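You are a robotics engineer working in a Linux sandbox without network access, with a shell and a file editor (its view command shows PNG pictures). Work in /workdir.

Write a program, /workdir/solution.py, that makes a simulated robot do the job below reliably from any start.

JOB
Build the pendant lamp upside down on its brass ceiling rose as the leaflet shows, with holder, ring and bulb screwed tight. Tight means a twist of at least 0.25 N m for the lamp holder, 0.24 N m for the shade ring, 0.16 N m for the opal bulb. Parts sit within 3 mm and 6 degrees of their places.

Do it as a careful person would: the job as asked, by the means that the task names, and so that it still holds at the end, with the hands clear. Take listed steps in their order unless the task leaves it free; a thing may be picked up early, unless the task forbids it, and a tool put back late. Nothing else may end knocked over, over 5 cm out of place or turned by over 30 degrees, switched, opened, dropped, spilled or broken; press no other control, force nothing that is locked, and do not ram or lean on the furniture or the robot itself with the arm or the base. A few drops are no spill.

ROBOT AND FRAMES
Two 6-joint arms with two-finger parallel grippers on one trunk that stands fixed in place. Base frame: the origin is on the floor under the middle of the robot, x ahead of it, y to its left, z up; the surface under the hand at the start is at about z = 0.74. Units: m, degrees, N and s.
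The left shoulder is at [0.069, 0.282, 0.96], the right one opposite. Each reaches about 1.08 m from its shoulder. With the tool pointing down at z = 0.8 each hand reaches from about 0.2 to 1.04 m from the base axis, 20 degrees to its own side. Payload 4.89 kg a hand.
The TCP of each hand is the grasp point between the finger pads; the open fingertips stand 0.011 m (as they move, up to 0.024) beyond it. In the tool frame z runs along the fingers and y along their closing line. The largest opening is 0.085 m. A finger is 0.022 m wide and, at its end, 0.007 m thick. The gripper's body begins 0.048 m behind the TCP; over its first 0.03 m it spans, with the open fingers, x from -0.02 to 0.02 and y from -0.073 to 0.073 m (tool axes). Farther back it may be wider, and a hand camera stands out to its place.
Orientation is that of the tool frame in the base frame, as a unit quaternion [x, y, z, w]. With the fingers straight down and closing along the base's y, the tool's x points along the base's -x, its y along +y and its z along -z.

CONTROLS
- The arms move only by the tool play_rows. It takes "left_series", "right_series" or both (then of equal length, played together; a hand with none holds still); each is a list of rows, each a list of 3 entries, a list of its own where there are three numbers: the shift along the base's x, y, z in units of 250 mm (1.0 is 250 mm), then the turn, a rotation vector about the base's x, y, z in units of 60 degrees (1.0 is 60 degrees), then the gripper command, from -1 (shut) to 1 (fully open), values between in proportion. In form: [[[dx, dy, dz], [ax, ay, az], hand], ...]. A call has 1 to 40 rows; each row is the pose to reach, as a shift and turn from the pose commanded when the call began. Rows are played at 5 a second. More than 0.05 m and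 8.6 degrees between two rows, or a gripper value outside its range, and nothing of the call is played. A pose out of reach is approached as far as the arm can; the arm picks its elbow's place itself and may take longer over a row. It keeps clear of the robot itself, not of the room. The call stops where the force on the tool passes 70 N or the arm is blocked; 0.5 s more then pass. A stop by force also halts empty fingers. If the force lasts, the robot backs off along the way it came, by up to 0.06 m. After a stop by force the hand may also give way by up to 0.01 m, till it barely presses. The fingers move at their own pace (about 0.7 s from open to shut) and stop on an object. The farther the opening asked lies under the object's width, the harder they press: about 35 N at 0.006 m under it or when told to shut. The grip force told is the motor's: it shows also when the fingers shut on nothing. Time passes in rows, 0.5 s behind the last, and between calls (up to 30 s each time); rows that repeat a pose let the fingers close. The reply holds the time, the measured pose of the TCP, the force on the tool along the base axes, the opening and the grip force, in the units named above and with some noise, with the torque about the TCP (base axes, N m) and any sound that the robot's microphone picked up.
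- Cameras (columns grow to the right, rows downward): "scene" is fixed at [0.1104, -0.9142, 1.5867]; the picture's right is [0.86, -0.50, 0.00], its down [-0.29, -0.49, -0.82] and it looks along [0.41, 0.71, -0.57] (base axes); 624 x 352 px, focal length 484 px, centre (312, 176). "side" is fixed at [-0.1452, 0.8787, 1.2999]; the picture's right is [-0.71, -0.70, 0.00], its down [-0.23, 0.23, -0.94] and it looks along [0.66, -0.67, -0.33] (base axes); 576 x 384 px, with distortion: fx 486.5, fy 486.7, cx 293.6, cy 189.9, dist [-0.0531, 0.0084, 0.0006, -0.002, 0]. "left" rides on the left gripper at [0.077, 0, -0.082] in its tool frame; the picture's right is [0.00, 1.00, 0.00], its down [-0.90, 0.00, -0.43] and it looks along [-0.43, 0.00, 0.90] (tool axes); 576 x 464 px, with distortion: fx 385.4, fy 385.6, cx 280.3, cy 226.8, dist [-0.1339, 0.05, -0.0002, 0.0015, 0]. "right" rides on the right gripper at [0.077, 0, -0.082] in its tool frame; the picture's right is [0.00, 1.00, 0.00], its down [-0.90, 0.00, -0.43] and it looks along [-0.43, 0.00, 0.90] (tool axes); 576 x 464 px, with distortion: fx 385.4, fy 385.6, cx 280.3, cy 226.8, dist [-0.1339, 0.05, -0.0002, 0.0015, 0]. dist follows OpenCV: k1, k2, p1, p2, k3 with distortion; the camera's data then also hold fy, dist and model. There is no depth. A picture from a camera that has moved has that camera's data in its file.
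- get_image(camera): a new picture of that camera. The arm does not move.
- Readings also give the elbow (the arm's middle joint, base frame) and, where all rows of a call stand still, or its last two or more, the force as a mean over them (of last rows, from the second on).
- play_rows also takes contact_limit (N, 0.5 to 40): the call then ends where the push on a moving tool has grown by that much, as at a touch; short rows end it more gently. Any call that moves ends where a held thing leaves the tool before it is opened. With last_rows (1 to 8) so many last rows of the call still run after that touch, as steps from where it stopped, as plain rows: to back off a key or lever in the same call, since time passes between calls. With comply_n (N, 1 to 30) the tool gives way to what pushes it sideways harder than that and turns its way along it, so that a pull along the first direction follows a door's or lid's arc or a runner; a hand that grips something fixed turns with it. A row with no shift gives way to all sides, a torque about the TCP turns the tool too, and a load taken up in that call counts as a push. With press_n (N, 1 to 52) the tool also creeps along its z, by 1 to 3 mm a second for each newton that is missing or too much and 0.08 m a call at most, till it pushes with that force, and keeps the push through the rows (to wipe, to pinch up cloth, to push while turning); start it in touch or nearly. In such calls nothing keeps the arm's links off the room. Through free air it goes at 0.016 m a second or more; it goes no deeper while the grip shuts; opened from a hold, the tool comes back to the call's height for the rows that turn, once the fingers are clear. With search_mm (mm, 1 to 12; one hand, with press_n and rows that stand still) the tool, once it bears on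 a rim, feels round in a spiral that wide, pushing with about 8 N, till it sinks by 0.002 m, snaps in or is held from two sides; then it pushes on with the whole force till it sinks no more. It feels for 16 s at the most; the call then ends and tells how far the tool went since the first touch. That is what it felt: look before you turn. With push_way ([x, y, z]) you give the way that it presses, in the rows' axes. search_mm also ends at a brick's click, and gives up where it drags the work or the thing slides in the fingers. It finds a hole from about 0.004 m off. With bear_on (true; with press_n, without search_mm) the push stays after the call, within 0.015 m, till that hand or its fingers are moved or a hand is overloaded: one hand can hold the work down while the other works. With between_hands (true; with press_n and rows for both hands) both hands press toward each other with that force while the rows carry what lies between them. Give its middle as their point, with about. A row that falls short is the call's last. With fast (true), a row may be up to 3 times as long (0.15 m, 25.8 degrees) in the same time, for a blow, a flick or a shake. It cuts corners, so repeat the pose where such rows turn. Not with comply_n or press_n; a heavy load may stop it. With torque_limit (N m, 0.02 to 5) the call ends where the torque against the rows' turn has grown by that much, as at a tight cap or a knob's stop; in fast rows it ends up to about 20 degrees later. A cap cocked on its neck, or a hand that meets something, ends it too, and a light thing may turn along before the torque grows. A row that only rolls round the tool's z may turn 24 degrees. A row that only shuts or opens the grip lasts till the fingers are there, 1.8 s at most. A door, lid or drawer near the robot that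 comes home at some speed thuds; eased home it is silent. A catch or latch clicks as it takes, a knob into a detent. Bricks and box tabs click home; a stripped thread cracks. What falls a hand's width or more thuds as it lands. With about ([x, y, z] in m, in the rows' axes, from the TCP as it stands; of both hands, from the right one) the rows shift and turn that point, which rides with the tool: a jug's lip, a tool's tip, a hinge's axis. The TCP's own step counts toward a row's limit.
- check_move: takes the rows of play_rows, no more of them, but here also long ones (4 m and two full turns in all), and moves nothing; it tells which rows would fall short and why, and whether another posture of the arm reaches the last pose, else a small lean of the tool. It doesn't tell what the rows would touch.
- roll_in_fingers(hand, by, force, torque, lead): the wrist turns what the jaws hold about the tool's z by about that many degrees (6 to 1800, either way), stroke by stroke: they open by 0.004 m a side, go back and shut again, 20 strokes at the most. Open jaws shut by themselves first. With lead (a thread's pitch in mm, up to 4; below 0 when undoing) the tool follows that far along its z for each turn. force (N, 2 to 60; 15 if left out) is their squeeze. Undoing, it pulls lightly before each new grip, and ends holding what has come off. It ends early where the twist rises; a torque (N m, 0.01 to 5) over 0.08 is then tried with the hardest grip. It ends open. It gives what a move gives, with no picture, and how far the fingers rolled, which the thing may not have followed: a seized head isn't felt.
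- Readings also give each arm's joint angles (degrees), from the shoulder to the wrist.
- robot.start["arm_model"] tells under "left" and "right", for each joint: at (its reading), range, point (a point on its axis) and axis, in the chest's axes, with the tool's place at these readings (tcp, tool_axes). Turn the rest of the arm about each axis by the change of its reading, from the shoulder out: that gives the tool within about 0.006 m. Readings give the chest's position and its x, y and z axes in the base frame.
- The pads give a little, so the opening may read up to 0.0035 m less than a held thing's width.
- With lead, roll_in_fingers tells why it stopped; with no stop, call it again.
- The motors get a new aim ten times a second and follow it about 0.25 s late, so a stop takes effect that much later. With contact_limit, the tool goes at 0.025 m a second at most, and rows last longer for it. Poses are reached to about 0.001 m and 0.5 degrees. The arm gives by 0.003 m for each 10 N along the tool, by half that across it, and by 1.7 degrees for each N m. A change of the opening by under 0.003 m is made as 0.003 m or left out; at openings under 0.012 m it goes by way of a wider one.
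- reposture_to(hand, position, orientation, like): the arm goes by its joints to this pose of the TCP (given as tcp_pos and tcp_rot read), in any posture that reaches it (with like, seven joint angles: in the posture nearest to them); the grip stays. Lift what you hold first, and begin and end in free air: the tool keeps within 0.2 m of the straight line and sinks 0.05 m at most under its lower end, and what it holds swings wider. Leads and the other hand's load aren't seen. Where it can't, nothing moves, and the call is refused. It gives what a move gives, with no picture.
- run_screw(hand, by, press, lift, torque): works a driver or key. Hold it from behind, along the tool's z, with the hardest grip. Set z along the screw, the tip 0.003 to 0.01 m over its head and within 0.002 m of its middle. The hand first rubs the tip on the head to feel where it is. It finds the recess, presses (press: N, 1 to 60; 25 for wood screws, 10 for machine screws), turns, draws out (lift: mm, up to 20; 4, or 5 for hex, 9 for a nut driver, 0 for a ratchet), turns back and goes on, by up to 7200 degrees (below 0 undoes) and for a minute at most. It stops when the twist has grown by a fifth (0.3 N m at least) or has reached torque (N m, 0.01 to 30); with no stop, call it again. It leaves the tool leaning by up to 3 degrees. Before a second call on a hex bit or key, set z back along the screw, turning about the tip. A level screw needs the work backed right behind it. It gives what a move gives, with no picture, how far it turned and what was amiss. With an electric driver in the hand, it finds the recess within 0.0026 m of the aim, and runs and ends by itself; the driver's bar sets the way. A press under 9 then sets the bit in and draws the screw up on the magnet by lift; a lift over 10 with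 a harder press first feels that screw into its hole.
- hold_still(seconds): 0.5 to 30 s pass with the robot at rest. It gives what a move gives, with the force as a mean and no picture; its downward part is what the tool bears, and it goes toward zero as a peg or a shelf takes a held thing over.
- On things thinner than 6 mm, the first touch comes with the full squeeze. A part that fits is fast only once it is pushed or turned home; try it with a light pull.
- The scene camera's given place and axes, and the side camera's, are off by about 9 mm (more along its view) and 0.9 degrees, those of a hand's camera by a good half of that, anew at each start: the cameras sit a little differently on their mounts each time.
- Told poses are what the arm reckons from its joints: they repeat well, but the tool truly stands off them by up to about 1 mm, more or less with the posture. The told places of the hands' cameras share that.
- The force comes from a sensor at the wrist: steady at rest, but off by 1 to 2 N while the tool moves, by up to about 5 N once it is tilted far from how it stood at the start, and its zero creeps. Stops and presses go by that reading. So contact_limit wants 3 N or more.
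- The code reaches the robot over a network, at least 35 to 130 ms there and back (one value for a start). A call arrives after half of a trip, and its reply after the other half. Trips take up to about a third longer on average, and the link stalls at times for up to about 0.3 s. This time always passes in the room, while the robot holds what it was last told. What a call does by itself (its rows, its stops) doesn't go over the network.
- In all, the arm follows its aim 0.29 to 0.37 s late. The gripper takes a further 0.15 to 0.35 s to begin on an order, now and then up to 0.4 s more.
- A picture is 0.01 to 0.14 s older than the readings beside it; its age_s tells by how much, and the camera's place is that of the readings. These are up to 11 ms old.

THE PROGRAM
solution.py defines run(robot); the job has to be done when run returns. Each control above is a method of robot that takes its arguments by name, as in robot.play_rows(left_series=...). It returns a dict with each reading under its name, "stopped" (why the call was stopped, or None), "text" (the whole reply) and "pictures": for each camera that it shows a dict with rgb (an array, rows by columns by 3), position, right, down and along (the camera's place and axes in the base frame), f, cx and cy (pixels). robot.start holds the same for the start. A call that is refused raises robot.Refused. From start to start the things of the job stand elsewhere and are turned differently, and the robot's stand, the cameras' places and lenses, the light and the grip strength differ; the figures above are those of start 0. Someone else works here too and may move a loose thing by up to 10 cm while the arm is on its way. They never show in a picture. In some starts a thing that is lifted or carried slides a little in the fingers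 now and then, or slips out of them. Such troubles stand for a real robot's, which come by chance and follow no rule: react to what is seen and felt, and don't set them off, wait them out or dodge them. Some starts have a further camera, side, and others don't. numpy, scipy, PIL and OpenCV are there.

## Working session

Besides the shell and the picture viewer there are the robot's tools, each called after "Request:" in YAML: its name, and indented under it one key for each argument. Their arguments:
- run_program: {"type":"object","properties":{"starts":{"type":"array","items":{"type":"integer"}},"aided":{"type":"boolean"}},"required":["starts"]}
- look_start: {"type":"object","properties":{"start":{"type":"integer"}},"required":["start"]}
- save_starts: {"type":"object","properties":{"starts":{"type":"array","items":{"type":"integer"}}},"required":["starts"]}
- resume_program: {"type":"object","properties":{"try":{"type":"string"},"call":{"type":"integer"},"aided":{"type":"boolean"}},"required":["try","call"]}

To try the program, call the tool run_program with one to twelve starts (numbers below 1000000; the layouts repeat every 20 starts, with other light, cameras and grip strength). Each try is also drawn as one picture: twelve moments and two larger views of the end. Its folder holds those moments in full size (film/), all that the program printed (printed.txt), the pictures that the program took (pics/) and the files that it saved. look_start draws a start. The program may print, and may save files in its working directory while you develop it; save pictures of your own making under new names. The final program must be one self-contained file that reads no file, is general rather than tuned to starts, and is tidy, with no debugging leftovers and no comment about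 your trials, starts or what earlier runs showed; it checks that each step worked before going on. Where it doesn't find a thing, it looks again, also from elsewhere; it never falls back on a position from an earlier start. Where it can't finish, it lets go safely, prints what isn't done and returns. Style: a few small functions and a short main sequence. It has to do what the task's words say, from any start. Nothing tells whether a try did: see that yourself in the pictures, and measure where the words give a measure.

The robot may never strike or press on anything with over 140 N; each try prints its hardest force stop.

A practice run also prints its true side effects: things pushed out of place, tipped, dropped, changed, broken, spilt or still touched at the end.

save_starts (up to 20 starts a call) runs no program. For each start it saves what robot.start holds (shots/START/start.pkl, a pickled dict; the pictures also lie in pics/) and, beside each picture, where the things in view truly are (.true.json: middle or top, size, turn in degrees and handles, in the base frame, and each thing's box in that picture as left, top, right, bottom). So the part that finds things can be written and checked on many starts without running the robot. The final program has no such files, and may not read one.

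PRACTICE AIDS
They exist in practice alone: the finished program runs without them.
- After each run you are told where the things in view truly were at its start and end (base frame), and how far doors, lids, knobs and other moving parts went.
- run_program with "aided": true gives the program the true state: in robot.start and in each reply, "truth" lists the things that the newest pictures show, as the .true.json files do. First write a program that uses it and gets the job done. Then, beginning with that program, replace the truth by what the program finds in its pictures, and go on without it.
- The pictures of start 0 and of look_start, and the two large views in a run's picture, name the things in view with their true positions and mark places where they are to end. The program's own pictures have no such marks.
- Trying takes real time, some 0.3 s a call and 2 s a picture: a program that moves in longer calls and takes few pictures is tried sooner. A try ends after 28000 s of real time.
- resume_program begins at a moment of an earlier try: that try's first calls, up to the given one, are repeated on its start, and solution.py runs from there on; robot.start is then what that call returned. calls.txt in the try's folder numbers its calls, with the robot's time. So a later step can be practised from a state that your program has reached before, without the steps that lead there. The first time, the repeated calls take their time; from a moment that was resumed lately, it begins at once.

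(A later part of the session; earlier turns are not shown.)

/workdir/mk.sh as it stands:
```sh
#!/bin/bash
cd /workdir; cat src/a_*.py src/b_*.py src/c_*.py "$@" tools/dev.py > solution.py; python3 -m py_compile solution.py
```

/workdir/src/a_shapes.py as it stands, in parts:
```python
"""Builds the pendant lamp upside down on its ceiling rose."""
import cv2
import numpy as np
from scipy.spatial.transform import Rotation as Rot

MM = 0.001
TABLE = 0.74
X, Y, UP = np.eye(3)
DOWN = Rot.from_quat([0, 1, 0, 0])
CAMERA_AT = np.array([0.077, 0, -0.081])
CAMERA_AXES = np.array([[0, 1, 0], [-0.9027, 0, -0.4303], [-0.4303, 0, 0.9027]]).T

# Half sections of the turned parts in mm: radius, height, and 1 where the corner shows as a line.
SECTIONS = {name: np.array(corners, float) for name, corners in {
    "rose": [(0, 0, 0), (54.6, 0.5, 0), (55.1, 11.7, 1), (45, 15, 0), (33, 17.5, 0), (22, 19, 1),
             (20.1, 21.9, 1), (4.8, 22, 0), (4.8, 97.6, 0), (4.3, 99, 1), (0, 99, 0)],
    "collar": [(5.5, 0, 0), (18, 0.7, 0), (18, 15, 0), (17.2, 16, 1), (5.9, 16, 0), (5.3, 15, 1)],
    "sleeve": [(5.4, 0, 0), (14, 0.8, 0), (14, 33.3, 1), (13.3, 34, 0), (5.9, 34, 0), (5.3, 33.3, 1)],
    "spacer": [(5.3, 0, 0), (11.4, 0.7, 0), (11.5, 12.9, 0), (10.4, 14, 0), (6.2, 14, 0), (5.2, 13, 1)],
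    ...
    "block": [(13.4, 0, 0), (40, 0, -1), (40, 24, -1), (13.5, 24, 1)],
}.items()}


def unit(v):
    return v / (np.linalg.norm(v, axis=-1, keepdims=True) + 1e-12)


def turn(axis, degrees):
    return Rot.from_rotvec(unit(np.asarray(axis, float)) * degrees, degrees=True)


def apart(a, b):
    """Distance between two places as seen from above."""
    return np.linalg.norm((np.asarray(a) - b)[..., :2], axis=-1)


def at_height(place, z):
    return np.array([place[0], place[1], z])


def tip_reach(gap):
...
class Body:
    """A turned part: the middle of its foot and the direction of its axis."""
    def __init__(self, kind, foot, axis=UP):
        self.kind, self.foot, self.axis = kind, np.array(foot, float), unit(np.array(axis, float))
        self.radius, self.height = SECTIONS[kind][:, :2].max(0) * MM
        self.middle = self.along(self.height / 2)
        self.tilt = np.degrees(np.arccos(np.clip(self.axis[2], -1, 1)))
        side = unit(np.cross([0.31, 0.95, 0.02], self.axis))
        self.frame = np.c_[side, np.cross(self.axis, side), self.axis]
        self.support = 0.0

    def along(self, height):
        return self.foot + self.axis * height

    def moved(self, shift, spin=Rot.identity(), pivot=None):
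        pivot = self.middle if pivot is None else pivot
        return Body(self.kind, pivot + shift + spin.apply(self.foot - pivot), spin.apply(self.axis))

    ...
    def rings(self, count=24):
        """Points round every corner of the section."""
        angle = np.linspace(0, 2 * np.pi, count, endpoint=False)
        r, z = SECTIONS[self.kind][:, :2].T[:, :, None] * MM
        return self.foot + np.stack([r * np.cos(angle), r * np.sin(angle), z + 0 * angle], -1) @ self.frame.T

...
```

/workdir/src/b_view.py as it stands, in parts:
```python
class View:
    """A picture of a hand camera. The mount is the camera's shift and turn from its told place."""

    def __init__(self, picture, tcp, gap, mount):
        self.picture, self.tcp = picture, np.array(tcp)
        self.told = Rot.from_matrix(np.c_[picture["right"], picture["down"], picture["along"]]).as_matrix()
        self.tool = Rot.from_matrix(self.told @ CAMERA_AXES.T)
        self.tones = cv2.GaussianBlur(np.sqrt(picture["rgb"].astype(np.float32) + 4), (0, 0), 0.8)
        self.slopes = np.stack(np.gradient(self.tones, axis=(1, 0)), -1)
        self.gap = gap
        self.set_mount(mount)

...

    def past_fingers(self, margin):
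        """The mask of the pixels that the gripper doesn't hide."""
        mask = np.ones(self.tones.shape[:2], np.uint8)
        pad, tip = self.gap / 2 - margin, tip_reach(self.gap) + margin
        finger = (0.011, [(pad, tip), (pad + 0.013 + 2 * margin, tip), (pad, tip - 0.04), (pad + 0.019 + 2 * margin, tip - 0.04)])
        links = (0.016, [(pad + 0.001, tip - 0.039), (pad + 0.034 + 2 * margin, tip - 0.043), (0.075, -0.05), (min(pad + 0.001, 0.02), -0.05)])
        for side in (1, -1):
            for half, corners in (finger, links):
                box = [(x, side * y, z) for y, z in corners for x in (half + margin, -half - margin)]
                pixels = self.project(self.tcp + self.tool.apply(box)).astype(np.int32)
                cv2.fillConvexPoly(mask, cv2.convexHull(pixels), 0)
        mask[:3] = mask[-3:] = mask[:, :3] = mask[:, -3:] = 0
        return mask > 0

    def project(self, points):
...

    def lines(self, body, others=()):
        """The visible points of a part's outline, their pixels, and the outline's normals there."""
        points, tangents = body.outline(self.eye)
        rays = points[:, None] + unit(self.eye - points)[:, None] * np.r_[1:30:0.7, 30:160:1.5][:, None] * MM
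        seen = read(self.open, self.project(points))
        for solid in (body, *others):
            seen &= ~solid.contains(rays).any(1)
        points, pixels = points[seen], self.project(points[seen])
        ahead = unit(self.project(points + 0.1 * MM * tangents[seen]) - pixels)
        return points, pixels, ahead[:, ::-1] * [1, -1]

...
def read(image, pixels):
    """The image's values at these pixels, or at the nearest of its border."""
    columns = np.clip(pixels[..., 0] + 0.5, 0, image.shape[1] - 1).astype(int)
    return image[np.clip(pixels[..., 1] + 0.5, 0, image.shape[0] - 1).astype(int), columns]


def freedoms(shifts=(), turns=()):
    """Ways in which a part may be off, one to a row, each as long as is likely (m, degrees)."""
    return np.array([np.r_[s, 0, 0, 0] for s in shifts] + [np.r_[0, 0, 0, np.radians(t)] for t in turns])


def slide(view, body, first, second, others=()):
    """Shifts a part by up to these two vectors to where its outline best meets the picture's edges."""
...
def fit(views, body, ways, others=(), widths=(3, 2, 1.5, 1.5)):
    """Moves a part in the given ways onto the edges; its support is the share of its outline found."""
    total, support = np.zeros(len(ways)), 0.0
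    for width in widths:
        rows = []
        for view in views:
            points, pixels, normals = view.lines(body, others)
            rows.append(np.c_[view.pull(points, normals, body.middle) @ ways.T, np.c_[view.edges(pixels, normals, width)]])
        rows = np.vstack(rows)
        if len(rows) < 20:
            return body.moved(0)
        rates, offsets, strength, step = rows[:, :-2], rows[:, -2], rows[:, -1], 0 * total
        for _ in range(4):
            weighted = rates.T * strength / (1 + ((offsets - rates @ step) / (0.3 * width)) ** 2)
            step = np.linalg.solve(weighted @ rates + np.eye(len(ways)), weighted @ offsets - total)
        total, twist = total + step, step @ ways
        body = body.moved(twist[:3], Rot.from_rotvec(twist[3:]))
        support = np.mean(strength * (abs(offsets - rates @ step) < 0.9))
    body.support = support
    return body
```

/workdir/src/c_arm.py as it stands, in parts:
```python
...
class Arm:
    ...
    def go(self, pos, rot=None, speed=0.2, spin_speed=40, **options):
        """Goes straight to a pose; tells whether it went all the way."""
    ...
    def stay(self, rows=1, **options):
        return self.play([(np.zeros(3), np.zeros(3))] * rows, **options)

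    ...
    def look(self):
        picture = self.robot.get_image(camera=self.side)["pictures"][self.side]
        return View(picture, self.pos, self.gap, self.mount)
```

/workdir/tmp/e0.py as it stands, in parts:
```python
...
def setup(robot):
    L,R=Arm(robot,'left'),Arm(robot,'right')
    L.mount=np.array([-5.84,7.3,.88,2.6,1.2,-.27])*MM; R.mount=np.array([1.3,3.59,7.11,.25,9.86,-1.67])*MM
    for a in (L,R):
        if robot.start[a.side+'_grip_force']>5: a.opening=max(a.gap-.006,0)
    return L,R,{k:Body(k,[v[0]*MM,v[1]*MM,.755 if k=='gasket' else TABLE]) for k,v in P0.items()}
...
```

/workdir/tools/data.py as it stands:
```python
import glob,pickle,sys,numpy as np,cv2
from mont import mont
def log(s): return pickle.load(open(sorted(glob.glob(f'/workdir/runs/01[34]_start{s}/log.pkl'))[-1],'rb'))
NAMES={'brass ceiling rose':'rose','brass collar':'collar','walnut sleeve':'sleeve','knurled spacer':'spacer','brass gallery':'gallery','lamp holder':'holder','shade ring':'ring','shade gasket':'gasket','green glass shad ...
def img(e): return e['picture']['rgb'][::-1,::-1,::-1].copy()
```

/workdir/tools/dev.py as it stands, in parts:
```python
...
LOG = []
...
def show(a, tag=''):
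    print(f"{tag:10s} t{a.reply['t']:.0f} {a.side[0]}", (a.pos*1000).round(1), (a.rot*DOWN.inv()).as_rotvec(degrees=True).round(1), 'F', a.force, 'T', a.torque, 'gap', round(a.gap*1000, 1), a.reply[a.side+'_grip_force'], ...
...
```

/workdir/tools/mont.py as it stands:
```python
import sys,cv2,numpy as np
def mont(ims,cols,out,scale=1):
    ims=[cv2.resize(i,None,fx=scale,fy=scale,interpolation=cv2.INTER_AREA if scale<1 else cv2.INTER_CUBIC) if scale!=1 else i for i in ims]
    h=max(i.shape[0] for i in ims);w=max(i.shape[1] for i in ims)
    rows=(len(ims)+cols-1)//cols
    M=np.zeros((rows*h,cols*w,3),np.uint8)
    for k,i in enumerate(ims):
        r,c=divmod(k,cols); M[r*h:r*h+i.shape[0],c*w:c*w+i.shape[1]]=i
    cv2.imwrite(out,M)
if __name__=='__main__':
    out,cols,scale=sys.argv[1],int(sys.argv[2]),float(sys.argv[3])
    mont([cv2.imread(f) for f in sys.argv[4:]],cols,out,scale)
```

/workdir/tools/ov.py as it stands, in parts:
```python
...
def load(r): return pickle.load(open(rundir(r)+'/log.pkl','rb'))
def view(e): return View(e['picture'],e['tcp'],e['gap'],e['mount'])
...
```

View /workdir/tmp/a.png

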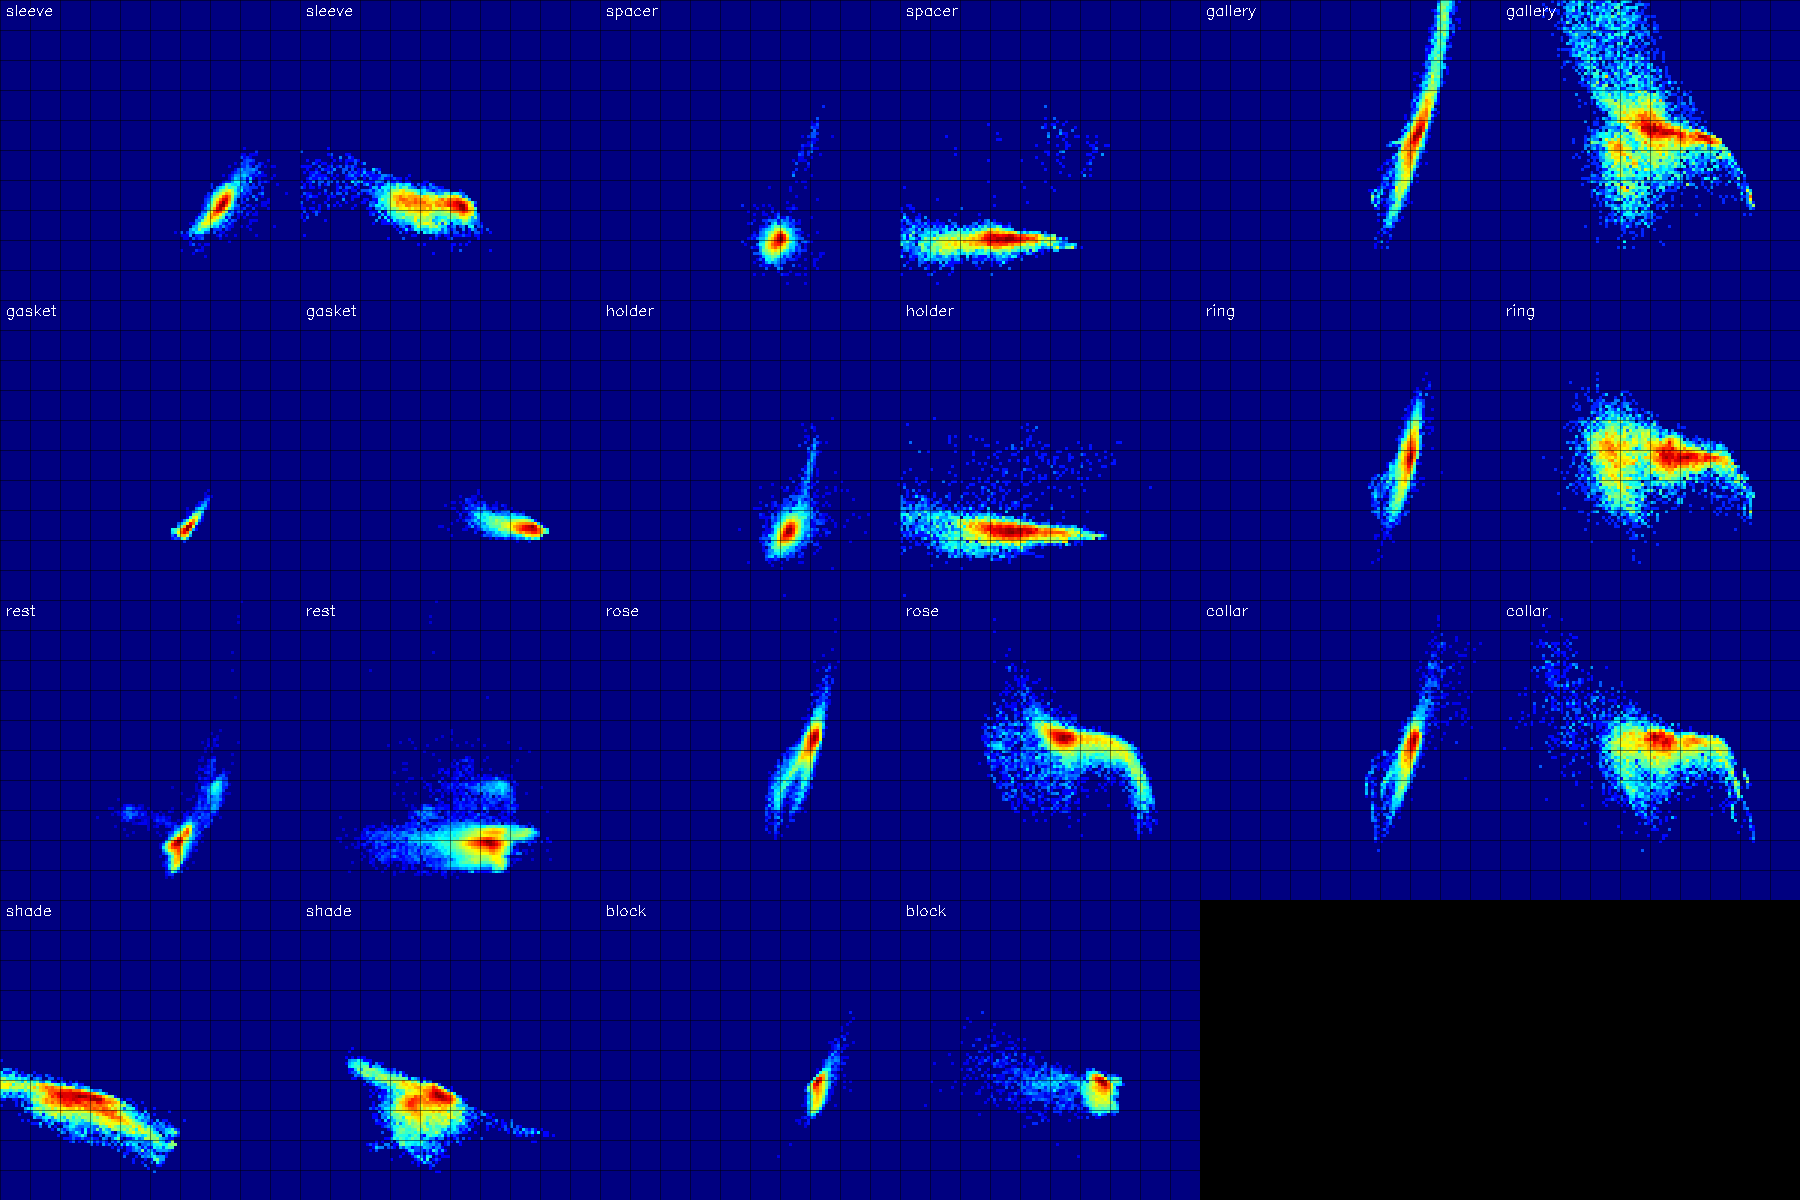

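```bash
cd /workdir/tools && python3 - <<'E'
from data import *
for s in (22,25,26):
    print(s,[(e['tag'][:3],e['side'][0],[t['centre'][:2] for t in e['truth'] if 'rose' in t['name']]) for e in log(s)][1:7])
E
cd /workdir; cat > tmp/e6.py <<'E'

def run(robot):
    L,R,B=setup(robot)
    L.go(np.array([.6,.2,1.0]),DOWN); rot=turn(UP,90)*turn(Y,-64.5)*DOWN
    R.go(np.array([.58,-.15,1.1])-rot.apply(CAMERA_AT),rot); show(R)
    for yaw,g in ((0,.06),(90,.06),(90,.02),(-90,.085)):
        L.opening=g; L.go(L.aim,turn(UP,0)*DOWN); L.go(L.aim,turn(UP,yaw)*DOWN); L.stay(5); R.look(); LOG[-1]['other']=(L.pos,L.rot.as_quat())
E
./mk.sh tmp/e0.py tmp/e6.py
```

```text
22 [('sur', 'l', [[0.674, -0.086]]), ('sur', 'l', [[0.674, -0.086]]), ('cal', 'l', [[0.726, -0.14]]), ('cal', 'l', [[0.726, -0.14]]), ('cal', 'l', [[0.726, -0.14]]), ('val', 'l', [[0.726, -0.14]])]
25 [('sur', 'l', [[0.526, -0.074]]), ('sur', 'l', [[0.526, -0.074]]), ('cal', 'l', [[0.575, -0.09]]), ('cal', 'l', [[0.575, -0.09]]), ('cal', 'l', [[0.575, -0.09]]), ('val', 'l', [[0.575, -0.09]])]
26 [('sur', 'l', [[0.629, 0.155]]), ('sur', 'l', [[0.629, 0.155]]), ('cal', 'l', [[0.639, 0.246]]), ('cal', 'l', [[0.639, 0.246]]), ('cal', 'l', [[0.639, 0.246]]), ('val', 'l', [[0.639, 0.246]])]
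```

Request:
run_program:
  starts: [0]
  aided: true

```text
start 0: the program ran to its end; ended at 32 s after 18 calls; force stops 0; side effects: none; picture: runs/015_start0/film.png
truly, at the start (base frame, m): brass ceiling rose middle [0.707, -0.062, 0.789], turned -17.0 degrees; brass collar middle [0.547, 0.011, 0.748], turned 63.0 degrees; walnut sleeve middle [0.785, 0.295, 0.757], turned -116.0 degrees; knurled spacer middle [0.641, 0.339, 0.747], turned -71.0 degrees; brass gallery middle [0.633, 0.101, 0.75], turned -91.0 degrees; shade gasket middle [0.793, 0.187, 0.757], turned -110.0 degrees; shade gasket middle [0.761, 0.101, 0.757], turned -110.0 degrees; green glass shade middle [0.734, -0.273, 0.764], turned -11.0 degrees; lamp holder middle [0.59, 0.266, 0.768], turned 88.0 degrees; shade ring middle [0.532, 0.115, 0.747], turned -116.0 degrees; opal bulb middle [0.535, -0.22, 0.761], turned -105.0 degrees; bulb holder middle [0.565, -0.31, 0.752], turned -90.0 degrees; gasket holder middle [0.777, 0.144, 0.747], turned -110.0 degrees
truly, at the end (base frame, m): brass ceiling rose middle [0.707, -0.062, 0.789], turned -17.0 degrees; brass collar middle [0.547, 0.011, 0.748], turned 63.0 degrees; walnut sleeve middle [0.785, 0.295, 0.757], turned -116.0 degrees; knurled spacer middle [0.641, 0.339, 0.747], turned -71.0 degrees; brass gallery middle [0.633, 0.101, 0.75], turned -91.0 degrees; shade gasket middle [0.793, 0.187, 0.757], turned -110.0 degrees; shade gasket middle [0.761, 0.101, 0.757], turned -110.0 degrees; green glass shade middle [0.734, -0.273, 0.764], turned -11.0 degrees; lamp holder middle [0.59, 0.266, 0.768], turned 88.0 degrees; shade ring middle [0.532, 0.115, 0.747], turned -116.0 degrees; opal bulb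 middle [0.535, -0.22, 0.761], turned -105.0 degrees; gasket holder middle [0.777, 0.144, 0.747], turned -110.0 degrees
           t5 r [ 579.9  -43.6 1134.7] [ 50.3 -50.3  79.4] F [1.5 1.9 3.4] T [-0.59  0.08  0.14] gap 85.3 0.1 w -83.8
```

```bash
cd /workdir/tools && python3 - <<'E'
from ov import *
ims=[]
for e in load(15):
    v=view(e); im=cv2.resize(np.uint8(255*(e['picture']['rgb'][...,::-1]/255)**.6),None,fx=2,fy=2,interpolation=cv2.INTER_CUBIC); p=e['other'][0]
    for a in range(-120,121,20):
        for b in range(-20,281,20):
            u=v.project(p+np.array([a,0,b])*MM)*2+.5; cv2.circle(im,tuple(u.astype(int).tolist()),3 if a%100==0 and b%100==0 else 1,(0,0,255) if a and b else (0,255,0),-1)
    ims.append(im[::-1,::-1][:800,280:920].copy())
mont(ims[:3],3,'../tmp/a.png')
E
```

```text
(no output)
```

View /workdir/tmp/a.png

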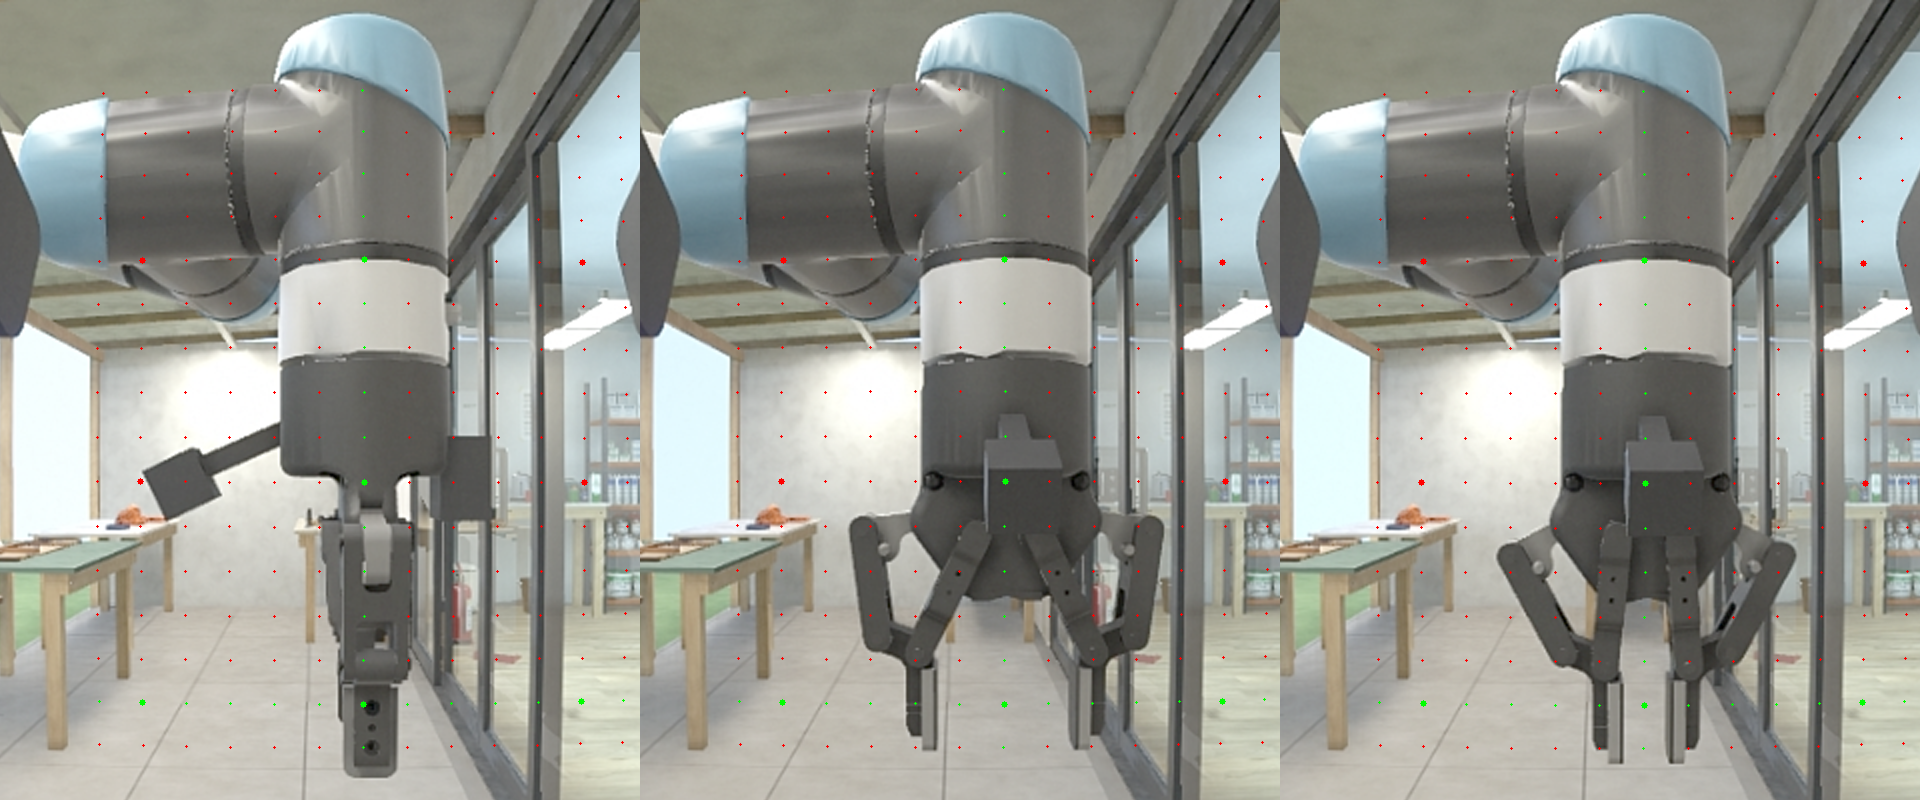

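```bash
cd /workdir && mkdir -p old && cp -r src old/src1 && python3 - <<'E'
s=open('src/a_shapes.py').read()
s=s.replace('''import cv2
import numpy as np
from scipy.spatial''','''from collections import namedtuple

import cv2
import numpy as np
from scipy.optimize import least_squares
from scipy.spatial''')
s=s.replace('''}.items()}

''','''}.items()}

# How a part is held: the width between the pads, and how high and how far off its axis the fingertips are.
# Its rests are the tilts of its axis, each with the height of its foot, in which it may lie about.
Part = namedtuple("Part", "colour width tips off_axis rests")
PARTS = {
    "rose": Part("brass", 0.0096, 0.060, 0, [(0, 0)]),
    "collar": Part("brass", 0.036, 0.008, 0, [(0, 0), (90, 0.018)]),
    "sleeve": Part("walnut", 0.028, 0.012, 0, [(0, 0), (90, 0.014)]),
    "spacer": Part("black", 0.023, 0.004, 0, [(0, 0), (90, 0.0115)]),
    "gallery": Part("brass", 0.058, 0.005, 0, [(0, 0), (180, 0.02)]),
    "holder": Part("black", 0.039, 0.031, 0, [(0, 0), (180, 0.056)]),
    "gasket": Part("white", 0.008, -0.001, 0.0235, [(0, 0.015), (0, 0)]),
    "shade": Part("green", 0.0035, 0.030, 0.0773, [(0, 0)]),
    "ring": Part("brass", 0.052, 0.005, 0, [(0, 0)]),
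    "bulb": Part("white", 0.0478, 0.035, 0, [(77.4, 0.0128)]),
    "block": Part("oak", 0.08, 0, 0, [(0, 0)]),
}

''',1)
s=s.replace('''        r, z = SECTIONS[self.kind][:, :2].T[:, :, None] * MM
''','''        r, z, line = SECTIONS[self.kind].T[:, :, None] * MM
        r = np.where(line < 0, r / np.maximum(abs(np.cos(angle)), abs(np.sin(angle))), r)
        z = np.maximum(z, 0.02) if self.kind == "bulb" else z
''').replace('"""Points round every corner of the section."""','"""Points round every corner of the section; of the bulb, round its glass alone."""')
s=s.replace('np.cross([0.31, 0.95, 0.02], self.axis)','np.cross([0.001, 1, 0.002], self.axis)')
s=s.replace("and 1 where the corner shows as a line.","and 1 where the corner shows as a line\n# (-1 where it runs round a square).")
open('src/a_shapes.py','w').write(s)
s=open('src/b_view.py').read()
a=s.index('    def __init__'); b=s.index('    def past_fingers')
s=s[:a]+'''    def __init__(self, picture, tcp, gap, mount, grey=None):
        self.picture, self.tcp, self.gap = picture, np.array(tcp), gap
        self.told = Rot.from_matrix(np.c_[picture["right"], picture["down"], picture["along"]]).as_matrix()
        self.tool = Rot.from_matrix(self.told @ CAMERA_AXES.T)
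        self.set_mount(mount)
        self.tones = cv2.GaussianBlur(np.sqrt(picture["rgb"].astype(np.float32) + 4), (0, 0), 0.8)
        self.slopes = np.stack(np.gradient(self.tones, axis=(1, 0)), -1)
        self.open = self.past_fingers(1.2 * MM if mount.any() else 7 * MM)
        self.grey = np.median(self.tones[self.open], axis=0) if grey is None else grey
        self.colours = self.sort_colours()

    def set_mount(self, mount):
        self.axes = self.told @ Rot.from_rotvec(mount[3:]).as_matrix()
        self.eye = self.tcp + self.tool.apply(CAMERA_AT) + self.told @ mount[:3]

    def sort_colours(self):
        """A mask for each material, by its colour against the table's grey."""
        red, green, blue = np.moveaxis(2 * np.log(self.tones / self.grey), 2, 0)
        light, ruddy, yellow = (red + green + blue) / 3, red - green, green - blue
        cold = ruddy < -0.14
        warm = ~cold & ((ruddy + yellow > 0.28) | (yellow > 0.2))
        masks = {"green": cold, "brass": warm & (yellow > 1.85 * ruddy),
                 "oak": warm & (yellow < 1.85 * ruddy) & (light > -0.7),
                 "walnut": warm & (yellow < 1.25 * ruddy) & (light < -0.15),
                 "black": ~warm & ~cold & (light < -0.55), "white": ~warm & ~cold & (light > 0.28)}
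        return {name: mask & self.open for name, mask in masks.items()}

'''+s[b:]
s=s.replace('''    def lines(self''','''    def nudge(self, point, pixels):
        """The level shift that moves a point by so many pixels."""
        rates = (self.project(point + MM * np.array([X, Y])) - self.project(point)) / MM
        return np.r_[np.linalg.lstsq(rates.T, pixels, rcond=None)[0], 0]

    def ground(self, pixel, z):
        """The place at this height that a pixel shows."""
        p = self.picture
        ray = self.axes @ [(pixel[0] - p["cx"]) / p["f"], (pixel[1] - p["cy"]) / p["f"], 1]
        place = self.eye + ray * (z - self.eye[2]) / min(ray[2], -0.1)
        return place + self.nudge(place, pixel - self.project(place))

    def shadow(self, body):
        """The mask of the pixels that a part covers."""
        mask, rings = np.zeros(self.open.shape, np.uint8), np.round(self.project(body.rings()) * 8).astype(np.int32)
        quads = np.stack([rings, np.roll(rings, 1, 0), np.roll(rings, (1, 1), (0, 1)), np.roll(rings, 1, 1)], 2)
        for quad in quads.reshape(-1, 4, 2):
            cv2.fillConvexPoly(mask, quad, 1, shift=3)
        return (mask > 0) & self.open

    def lines(self''')
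s+='''def overlap(a, b):
    return np.count_nonzero(a & b) / max(np.count_nonzero(a | b), 1)


def cover(view, body, centre):
    """Shifts a part, level, till the middle of its shadow lies on a pixel."""
    body = body.moved(view.ground(centre, body.middle[2]) - body.middle)
    for _ in range(2):
        sums = cv2.moments(view.shadow(body).view(np.uint8))
        if sums["m00"]:
            body = body.moved(view.nudge(body.middle, centre - np.array([sums["m10"], sums["m01"]]) / sums["m00"]))
    return body


def refine(view, body, reach, others=()):
    """A resting part, moved onto its edges in the picture."""
    body = slide(view, body, X * reach, Y * reach, others)
    return fit([view], body, freedoms([X * 0.01, Y * 0.01], [UP * 10]), others)


def sightings(view, kind):
    """The patches of a part's colour that have its shape too, as parts scored by how well they match."""
    _, labels, stats, centres = cv2.connectedComponentsWithStats(view.colours[PARTS[kind].colour].view(np.uint8))
    poses = [Body(kind, UP * (TABLE + z), (turn(UP, yaw) * turn(Y, tilt)).apply(UP))
             for tilt, z in PARTS[kind].rests for yaw in range(0, 360, 20 if tilt % 180 else 360)]
    for label in np.flatnonzero(stats[1:, 4] > 60) + 1:
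        place = view.ground(centres[label], poses[0].middle[2])
        across = np.ptp(view.project(poses[0].moved(place - poses[0].middle).rings()), axis=(0, 1)).max()
        if not 0.55 < stats[label, 2:4].max() / across < 1.6:
            continue
        patch = labels == label
        body = max((cover(view, pose, centres[label]) for pose in poses), key=lambda b: overlap(view.shadow(b), patch))
        if overlap(view.shadow(body), patch) > 0.35:
            body = refine(view, body, 4 * MM)
            body.score = body.support * overlap(view.shadow(body), patch) * read(view.open, view.project(body.rings())).mean()
            body.view = view
            yield body


def landmarks(views, kinds):
    """The sightings in these pictures in groups, one for each thing, the surest first."""
    groups = []
    for body in sorted((b for view in views for kind in kinds for b in sightings(view, kind)), key=lambda b: -b.score):
        near = [group for group in groups if apart(group[0].middle, body.middle) < max(group[0].radius, 0.025)]
        if body.score > 0.3 and not near:
            groups.append([body])
        elif body.score > 0.3 and near[0][0].kind == body.kind:
            near[0].append(body)
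    return sorted(groups, key=lambda group: -sum(body.score ** 2 for body in group))


def solve_mount(groups, mount):
    """The camera's mount with which each thing shows at one place from all sides, and the misses in pixels."""
    groups = [group for group in groups if len(group) > 1]
    seen = [(i, b.view, b.along(0.015), b.view.project(b.along(0.015))) for i, group in enumerate(groups) for b in group]

    def misses(guess):
        for view in {view for _, view, _, _ in seen}:
            view.set_mount(guess[:6])
        places = guess[6:].reshape(-1, 2)
        pixels = [view.project(at_height(places[i], point[2])) - pixel for i, view, point, pixel in seen]
        return np.concatenate([guess[:6] * 40] + pixels)

    best = least_squares(misses, np.concatenate([mount] + [group[0].foot[:2] for group in groups]),
                         loss="soft_l1", f_scale=0.5, x_scale=MM)
    return best.x[:6], abs(misses(best.x)[6:])


'''
open('src/b_view.py','w').write(s)
E
cat > tools/t1.py <<'E'
from data import *
from ov import *
import time
np.set_printoptions(suppress=True,precision=1,linewidth=200)
for s in map(int,sys.argv[1:]):
    L=log(s); t0=time.time()
    for side in ('left','right'):
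        E=[e for e in L if e['side']==side]; grey=view(E[1]).grey
        V=[View(e['picture'],e['tcp'],e['gap'],np.zeros(6),grey) for e in E[:9]]
        for v,e in zip(V,E): v.e=e
        G=landmarks(V[:6],PARTS); out=[]
        for g in G:
            b=g[0]; ok=any(NAMES.get(t['name'])==b.kind and apart(t['centre'],b.middle)<.025 for e in L for t in e['truth'])
            out.append(f"{'' if ok else 'FALSE-'}{b.kind[:3]}{len(g)}:{b.score:.2f}"+''.join('!' for q in g if q.tilt>5 and q.kind!='bulb'))
        cal=[[b for b in g if b.tilt<1 and b.score>.5] for g in G if g[0].kind!='gasket']
        m,r=solve_mount(cal,np.zeros(6)); val=[]
        for v in V[6:]:
            v.set_mount(m); k=v.e['tag'].split()[1]; t=[t for t in v.e['truth'] if NAMES.get(t['name'])==k][0]; b=refine(v,Body(k,at_height(t['centre'],TABLE)),.004); val.append((b.foot[:2]-t['centre'][:2])/MM)
        val=np.array(val)
        print(s,side[0],' '.join(out)); print('    ',m/MM,len(r)//2,f'res {np.median(r):.2f} {r.max():.1f} off',val.mean(0),'spread',np.linalg.norm(val-val.mean(0),axis=1).max().round(2),f'{time.time()-t0:.0f}s')
E
cd tools; export OMP_NUM_THREADS=1 OPENBLAS_NUM_THREADS=1; (python3 t1.py 20 21 22 23 24 > ../tmp/o1 2>&1 & python3 t1.py 25 26 27 28 29 > ../tmp/o2 2>&1; wait); cat ../tmp/o1 ../tmp/o2
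```

```text
20 l ros5:0.81 col3:0.83 spa3:0.83 gal3:0.77 rin3:0.74 gas5:0.66 sle2:0.84 gas3:0.73 hol2:0.66 bul1:0.76 sha1:0.47
     [ -2.9   6.3   2.7 -12.5   3.5  -4.5] 21 res 0.06 0.3 off [0.1 0.5] spread 0.47 5s
20 r ros5:0.80 col4:0.93! sha4:0.89 blo3:0.73 bul2:0.77 gal2:0.70 rin1:0.77 gas2:0.56 sle1:0.38
     [-3.  -0.6  1.7  8.  -0.5 -0.1] 14 res 0.13 0.9 off [0.3 0.5] spread 0.81 9s
21 l col5:0.78 hol4:0.62! gal3:0.61 sle3:0.68! gas2:0.74 ros4:0.56 spa2:0.62! rin1:0.78 bul1:0.75 gas1:0.72 blo1:0.49
     [ 5.3 -1.1 -7.2  0.4 10.9  3. ] 12 res 0.19 1.5 off [0.5 1.6] spread 0.8 3s
21 r blo3:0.92 bul2:0.84 rin3:0.66 col3:0.78 ros5:0.53 sle1:0.81 gal2:0.61 sha2:0.57 hol1:0.40 FALSE-bul1:0.36 gas1:0.33
     [-2.3 -3.8  8.7 -7.2 -8.  -0.8] 12 res 0.28 1.5 off [-0.   0.4] spread 1.96 6s
22 l col4:0.79 spa3:0.72! gal2:0.75 ros3:0.65 blo3:0.66 hol3:0.76 rin2:0.83 ros2:0.78 gas2:0.62 sle1:0.79 gas1:0.63
     [  5.3  -0.4  -1.5  -2.1 -15.    7.3] 14 res 0.06 0.7 off [-0.3 -0.2] spread 0.46 3s
22 r ros6:0.71 blo5:0.91 bul2:0.78 col1:0.84 sle1:0.82 sha3:0.54 hol2:0.68! rin1:0.78 spa1:0.71!
     [  2.7   3.4   3.9  11.3 -11.4   4.5] 10 res 0.09 0.7 off [0.1 0.1] spread 0.81 7s
23 l ros4:0.69 spa3:0.83 rin4:0.78 sle2:0.87 gal3:0.73 hol3:0.73! blo1:0.87 col1:0.84 gas2:0.67 gas2:0.34
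     [-2.4 -0.4  4.1  8.3 12.7 -3. ] 17 res 0.09 0.7 off [-0.5 -0.4] spread 0.77 4s
23 r bul3:0.76 rin3:0.80 ros5:0.50 gal4:0.56 blo3:0.66 sle2:0.70! spa1:0.57! sha1:0.55
     [ 0.1 -0.3 -2.8  4.1 -5.4 -1.5] 8 res 0.04 0.8 off [-0.5 -0.6] spread 0.75 7s
24 l rin4:0.84 ros4:0.85 gal3:0.74 sle2:0.85 col2:0.86 spa3:0.68! blo1:0.92 bul2:0.81 gas2:0.60 gas2:0.48 hol1:0.53
     [-2.  -5.1  2.9 -0.5  3.4 -5.5] 14 res 0.10 0.4 off [-0.1  0.7] spread 0.44 4s
24 r blo3:0.90 ros4:0.82 col2:0.89 bul3:0.73 sha2:0.66 hol1:0.67 gal1:0.67 rin1:0.37
     [-1.8  2.2  1.6  8.4  5.  -5. ] 10 res 0.09 0.5 off [-0.4  0.6] spread 0.35 8s
25 l ros4:0.82 spa3:0.86 sle3:0.74 gas2:0.81 col2:0.79 blo3:0.68 gal2:0.78 hol2:0.73 rin1:0.81 gas1:0.79 ros1:0.56
     [-9.5 -0.4 -3.  -7.1 -0.9 -2.6] 18 res 0.14 44.0 off [-0.1  0.3] spread 1.16 4s
25 r blo5:0.94 ros5:0.90 col3:0.90 bul2:0.86 sle1:0.72 sha2:0.56 rin1:0.57
     [ 1.9  4.1  6.8  7.5 -8.1 -3.1] 13 res 0.15 0.8 off [0.9 0.2] spread 0.97 6s
26 l bul3:0.80 ros3:0.70 spa5:0.63!!!! hol2:0.58! gas2:0.62 sle1:0.77 col1:0.76 ros3:0.53 gal2:0.64 gas2:0.63 blo1:0.64 sha1:0.49
     [ 0.   0.7 -3.9 -0.1 -1.7  6.9] 3 res 0.01 0.0 off [ 1.  -0.3] spread 3.74 3s
26 r blo3:0.86 rin2:0.81 ros4:0.64 bul2:0.88 gal3:0.67 col1:0.69 spa3:0.39!! sha1:0.45
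     [ 0.2 -2.3  2.9  3.6 -8.8  1. ] 11 res 0.09 0.8 off [0.3 0.3] spread 0.84 6s
27 l gas4:0.78 col3:0.79! spa3:0.74! gal3:0.68 gas2:0.79 ros4:0.53 sle1:0.76 bul1:0.75 hol1:0.63 FALSE-col1:0.32!
     [-0.1  1.1 -7.2 -3.3 -2.3  2.9] 6 res 0.08 0.1 off [-1.8  1. ] spread 6.25 4s
27 r ros4:0.81 blo3:0.83 sle3:0.83 sha3:0.85 rin2:0.77 gal2:0.68 spa1:0.87 gas3:0.57 bul1:0.53 gas1:0.52 hol1:0.43
     [-0.1  1.3  4.6 -8.7 -4.9 -7.3] 16 res 0.08 0.3 off [0.7 0.3] spread 0.77 9s
28 l ros4:0.84 sle3:0.86 col3:0.87 gas3:0.82 spa2:0.85 gal2:0.80 gas3:0.71 blo1:0.94 hol2:0.67 rin2:0.77 sha1:0.55 bul1:0.51 FALSE-spa1:0.34!
     [ -0.9  -0.9   1.4   4.   -3.3 -11.9] 16 res 0.08 0.3 off [ 0.4 -0.2] spread 0.58 4s
28 r ros4:0.86 blo3:0.88 rin3:0.78 sha3:0.90 gal2:0.79 bul2:0.73 col1:0.89 hol2:0.66! sle1:0.83 gas1:0.53 gas1:0.45 FALSE-spa1:0.37!
     [-1.5  0.5 -1.5  4.1 -3.9 -6.1] 15 res 0.04 0.2 off [-0.5  0.3] spread 0.2 8s
29 l gas3:0.85 gas3:0.84 col5:0.80 sle3:0.79 gal4:0.68 rin2:0.79 spa2:0.77 ros4:0.65 blo1:0.85 hol2:0.63! sha1:0.39 FALSE-bul1:0.31
     [ 7.5  5.9 -6.5  3.7  3.8  0.3] 13 res 0.09 0.2 off [ 0.6 -0.2] spread 2.11 5s
29 r blo3:0.91 col5:0.83! gal5:0.73! bul3:0.75 rin2:0.79 ros4:0.63 gas2:0.71 sha3:0.47 FALSE-spa1:0.30!
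     [-2.3  0.6 -6.  -5.5  1.1  1.3] 11 res 0.15 1.1 off [ 0.  -0.3] spread 0.85 10s
```

```bash
cd /workdir && python3 - <<'E'
s=open('src/b_view.py').read()
s=s.replace("def sightings(view, kind):","def sightings(view, kind, rests):").replace("in PARTS[kind].rests for yaw","in PARTS[kind].rests[:rests] for yaw")
s=s.replace("def landmarks(views, kinds):","def landmarks(views, kinds, rests=1):").replace("sightings(view, kind))","sightings(view, kind, rests))")
a=s.index('def solve_mount')
s=s[:a]+'''def solve_mount(views, groups):
    """The camera's mount with which each thing shows at one place from all sides, the things, and the usual miss."""
    seen = [(i, b.view, b.along(0.015), b.view.project(b.along(0.015))) for i, group in enumerate(groups) for b in group]

    def misses(guess):
        for view in views:
            view.set_mount(guess[:6])
        places = guess[6:].reshape(-1, 2)
        pixels = [view.project(at_height(places[i], point[2])) - pixel for i, view, point, pixel in seen]
        return np.concatenate([guess[:6] * 30] + pixels)

    first = np.concatenate([np.zeros(6)] + [group[0].foot[:2] for group in groups])
    best = least_squares(misses, first, loss="soft_l1", f_scale=0.3, x_scale=MM).x
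    things = [group[0].moved(at_height(place - group[0].foot[:2], 0)) for group, place in zip(groups, best[6:].reshape(-1, 2))]
    return best[:6], things, np.percentile(abs(misses(best)), 80)


def calibrate(views):
    """The mount from the things in these pictures, or None where they don't agree on one."""
    groups = [group for group in landmarks(views, set(PARTS) - {"bulb"}) if group[0].score > 0.45]
    for reach in (4 * MM, 2 * MM, 0):
        if not groups:
            return None
        mount, things, miss = solve_mount(views, groups)
        if reach:
            groups = [[refine(view, thing, reach) for view in views if view.shows(thing) > 0.6] for thing in things]
            groups = list(filter(None, ([body for body in group if body.support > 0.6] for group in groups)))
    calibrate.info=miss,[sum(b.view is v for g in groups for b in g) for v in views]
    return mount if miss < 0.7 and len({body.view for group in groups for body in group}) >= len(views) - 1 else None


'''
s=s.replace('''    def lines(self''','''    def shows(self, body):
        """The share of a part that lies in the picture, clear of the fingers."""
        return read(self.open, self.project(body.rings())).mean()

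    def lines(self''').replace("read(view.open, view.project(body.rings())).mean()\n            body.view = view","view.shows(body)")
s=s.replace("    body.support = support\n","    body.support, body.view = support, views[0]\n")
open('src/b_view.py','w').write(s)
s=open('tools/t1.py').read()
s=s.replace("        G=landmarks(V[:6],PARTS)","        m=calibrate(V[:6]); V=[View(e['picture'],e['tcp'],e['gap'],m,grey) for e in E[:9]]\n        for v,e in zip(V,E): v.e=e\n        G=landmarks(V[:3],PARTS)").replace("m,r=solve_mount(cal,np.zeros(6)); ","").replace("len(r)//2,f'res {np.median(r):.2f} {r.max():.1f} off'","calibrate.info[1],f'res {calibrate.info[0]:.2f} off'")
open('tools/t1.py','w').write(s)
E
cd tools; export OMP_NUM_THREADS=1 OPENBLAS_NUM_THREADS=1; (python3 t1.py $(seq 20 29) > ../tmp/o1 2>&1 & python3 t1.py $(seq 30 39) > ../tmp/o2 2>&1; wait); grep -h -A3 Error ../tmp/o1 ../tmp/o2; grep -h FALSE ../tmp/o1 ../tmp/o2; grep -h spread ../tmp/o1 ../tmp/o2
```

```text
     [ -2.8   6.5   3.  -12.1   3.6  -4.9] [6, 9, 7, 2, 2, 4] res 0.16 off [0.2 0.6] spread 0.26 6s
     [-2.5 -1.5  2.1  6.2 -2.  -0.6] [2, 6, 5, 2, 2, 3] res 0.20 off [0.1 0.5] spread 0.37 11s
     [ 5.2 -1.6 -6.8  0.8 12.6  2.1] [3, 6, 8, 2, 3, 5] res 0.24 off [0.3 1.6] spread 0.47 5s
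     [-3.1 -0.8  9.6  0.7 -5.7 -0.6] [2, 4, 5, 2, 3, 2] res 0.21 off [0.5 0.3] spread 0.09 9s
     [  5.1  -0.1  -1.4  -1.5 -14.6   6.8] [3, 5, 8, 2, 1, 3] res 0.14 off [-0.2 -0.2] spread 0.23 5s
     [  2.3   2.3   4.3   9.1 -10.7   4.5] [3, 4, 6, 1, 2, 2] res 0.20 off [-0.1  0. ] spread 0.16 9s
     [-1.5 -1.4  3.8  7.  10.8 -3. ] [4, 6, 6, 2, 2, 3] res 0.17 off [-0.8 -0.2] spread 0.38 5s
     [ 1.4  0.5 -4.   5.8 -9.2 -3.7] [1, 4, 6, 3, 2, 4] res 0.17 off [-0.2 -0.4] spread 0.17 9s
     [-2.3 -5.5  3.2 -1.3  5.1 -5.4] [5, 7, 7, 2, 2, 3] res 0.15 off [-0.2  0.7] spread 0.16 5s
     [-2.1  2.1  2.2  9.8  6.5 -4.9] [1, 2, 5, 2, 2, 1] res 0.19 off [-0.5  0.6] spread 0.22 9s
     [-10.5   2.5  -1.5   4.2   3.2  -0.9] [5, 7, 5, 3, 3, 2] res 0.13 off [0.4 0.2] spread 0.07 5s
     [ 1.4  2.8  6.5  4.5 -7.1 -4. ] [1, 4, 5, 2, 2, 2] res 0.19 off [0.6 0.1] spread 0.23 9s
     [ 1.  -1.  -5.5  7.5  2.   7. ] [5, 6, 6, 2, 2, 2] res 0.13 off [-0.2  0.2] spread 0.2 5s
     [ 0.1 -3.2  2.9  2.3 -9.3  2.1] [1, 2, 5, 2, 2, 2] res 0.21 off [0.1 0.2] spread 0.24 9s
     [-2.2  5.7 -6.5 -7.7 -4.4  1.4] [3, 6, 7, 1, 2, 4] res 0.22 off [-0.7  0.4] spread 0.16 5s
     [ -0.3   0.3   4.5 -11.   -4.4  -7.1] [4, 5, 6, 1, 2, 3] res 0.16 off [0.5 0.2] spread 0.33 10s
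     [ -1.3  -1.5   1.2   3.1  -2.9 -12. ] [5, 7, 10, 2, 1, 2] res 0.20 off [ 0.3 -0.3] spread 0.08 5s
     [-1.5  0.7 -1.2  4.3 -3.8 -6.4] [3, 5, 10, 2, 1, 2] res 0.11 off [-0.5  0.3] spread 0.16 11s
     [ 6.1  3.5 -5.7 -1.2  3.6 -0.1] [4, 8, 8, 4, 2, 3] res 0.17 off [ 0.  -0.6] spread 0.15 6s
     [-3.3 -0.1 -5.6 -5.8  4.6  1.1] [1, 5, 7, 4, 3, 3] res 0.17 off [-0.2 -0.5] spread 0.13 11s
     [ 2.   2.5 -2.9 -2.9  2.7  9.1] [5, 7, 9, 4, 2, 4] res 0.11 off [-0.1 -0.2] spread 0.29 7s
     [-2.9 -1.9  6.5 -4.9 -2.4  0.3] [1, 4, 6, 4, 2, 3] res 0.15 off [-0.1  0.3] spread 0.18 10s
     [ -4.6  -0.7 -12.8  -6.4  -2.   -0.1] [1, 6, 7, 2, 3, 5] res 0.15 off [-0.8  0.1] spread 0.17 6s
     [-2.9 -2.1 -0.2  8.8  3.1 -0.7] [2, 3, 7, 2, 3, 3] res 0.16 off [0.1 0.7] spread 0.09 10s
     [  1.6  -0.9  -4.    2.  -11.8   5. ] [3, 7, 6, 3, 2, 4] res 0.19 off [-0.1 -0.5] spread 0.21 5s
     [  2.1   0.7   4.4 -10.3  -4.4  -9.3] [3, 4, 7, 2, 1, 3] res 0.16 off [ 0.7 -0.4] spread 0.29 10s
     [-3.2  2.  -2.6 -4.8 -6.4 -3.6] [5, 9, 8, 2, 2, 3] res 0.19 off [0.7 0.4] spread 0.12 5s
     [  7.   -0.8 -12.3  -9.8   0.2   0.3] [2, 4, 6, 2, 2, 3] res 0.15 off [0.6 0.3] spread 0.22 9s
     [ 0.8  6.1  4.6 -1.4 -4.7 -1.3] [3, 6, 8, 1, 2, 4] res 0.17 off [-0.   0.1] spread 0.09 5s
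     [-4.  -2.3 -4.6  1.   4.   6.4] [3, 5, 8, 1, 2, 3] res 0.12 off [-0.1 -0.5] spread 0.38 10s
     [-0.3  0.1  2.6 -8.9  7.7 -3.8] [2, 6, 7, 3, 2, 4] res 0.16 off [-0.   0.1] spread 0.25 6s
     [ 0.7  2.8 -9.6 -6.1  1.3 -5. ] [1, 3, 5, 3, 2, 3] res 0.19 off [-0.7 -0.4] spread 0.44 10s
     [  2.2  -3.5 -10.3  -5.4  -0.3  -4.3] [6, 7, 7, 4, 3, 5] res 0.18 off [-0.2  0.2] spread 0.17 6s
     [-5.5  1.   5.3 -2.8 -0.4  4.1] [2, 3, 7, 2, 3, 4] res 0.11 off [-0.2 -0.2] spread 0.07 10s
     [  0.5  -2.6  -1.7 -10.  -16.4  -6. ] [2, 7, 8, 2, 1, 3] res 0.15 off [-0.4  0.9] spread 0.29 5s
     [ 2.7 -0.8 -8.   0.9  1.7  2.2] [3, 5, 8, 2, 2, 3] res 0.14 off [-0.9  0.5] spread 0.33 10s
     [-8.  -5.   1.2 -1.1 -1.2  5.2] [0, 5, 7, 3, 5, 6] res 0.18 off [-0.1  0.3] spread 0.37 5s
     [  4.2  -4.6 -13.2   5.3  -0.1   6.9] [5, 5, 7, 4, 2, 6] res 0.16 off [0.8 0.1] spread 0.19 11s
     [-0.3 -2.4  5.4  0.6 13.5 -2.4] [4, 6, 8, 1, 2, 2] res 0.11 off [-0.1  0.1] spread 0.23 5s
     [-1.5  6.   5.4  7.7 -0.4  0.7] [4, 6, 7, 2, 2, 2] res 0.18 off [-0.2 -0.1] spread 0.25 10s
```

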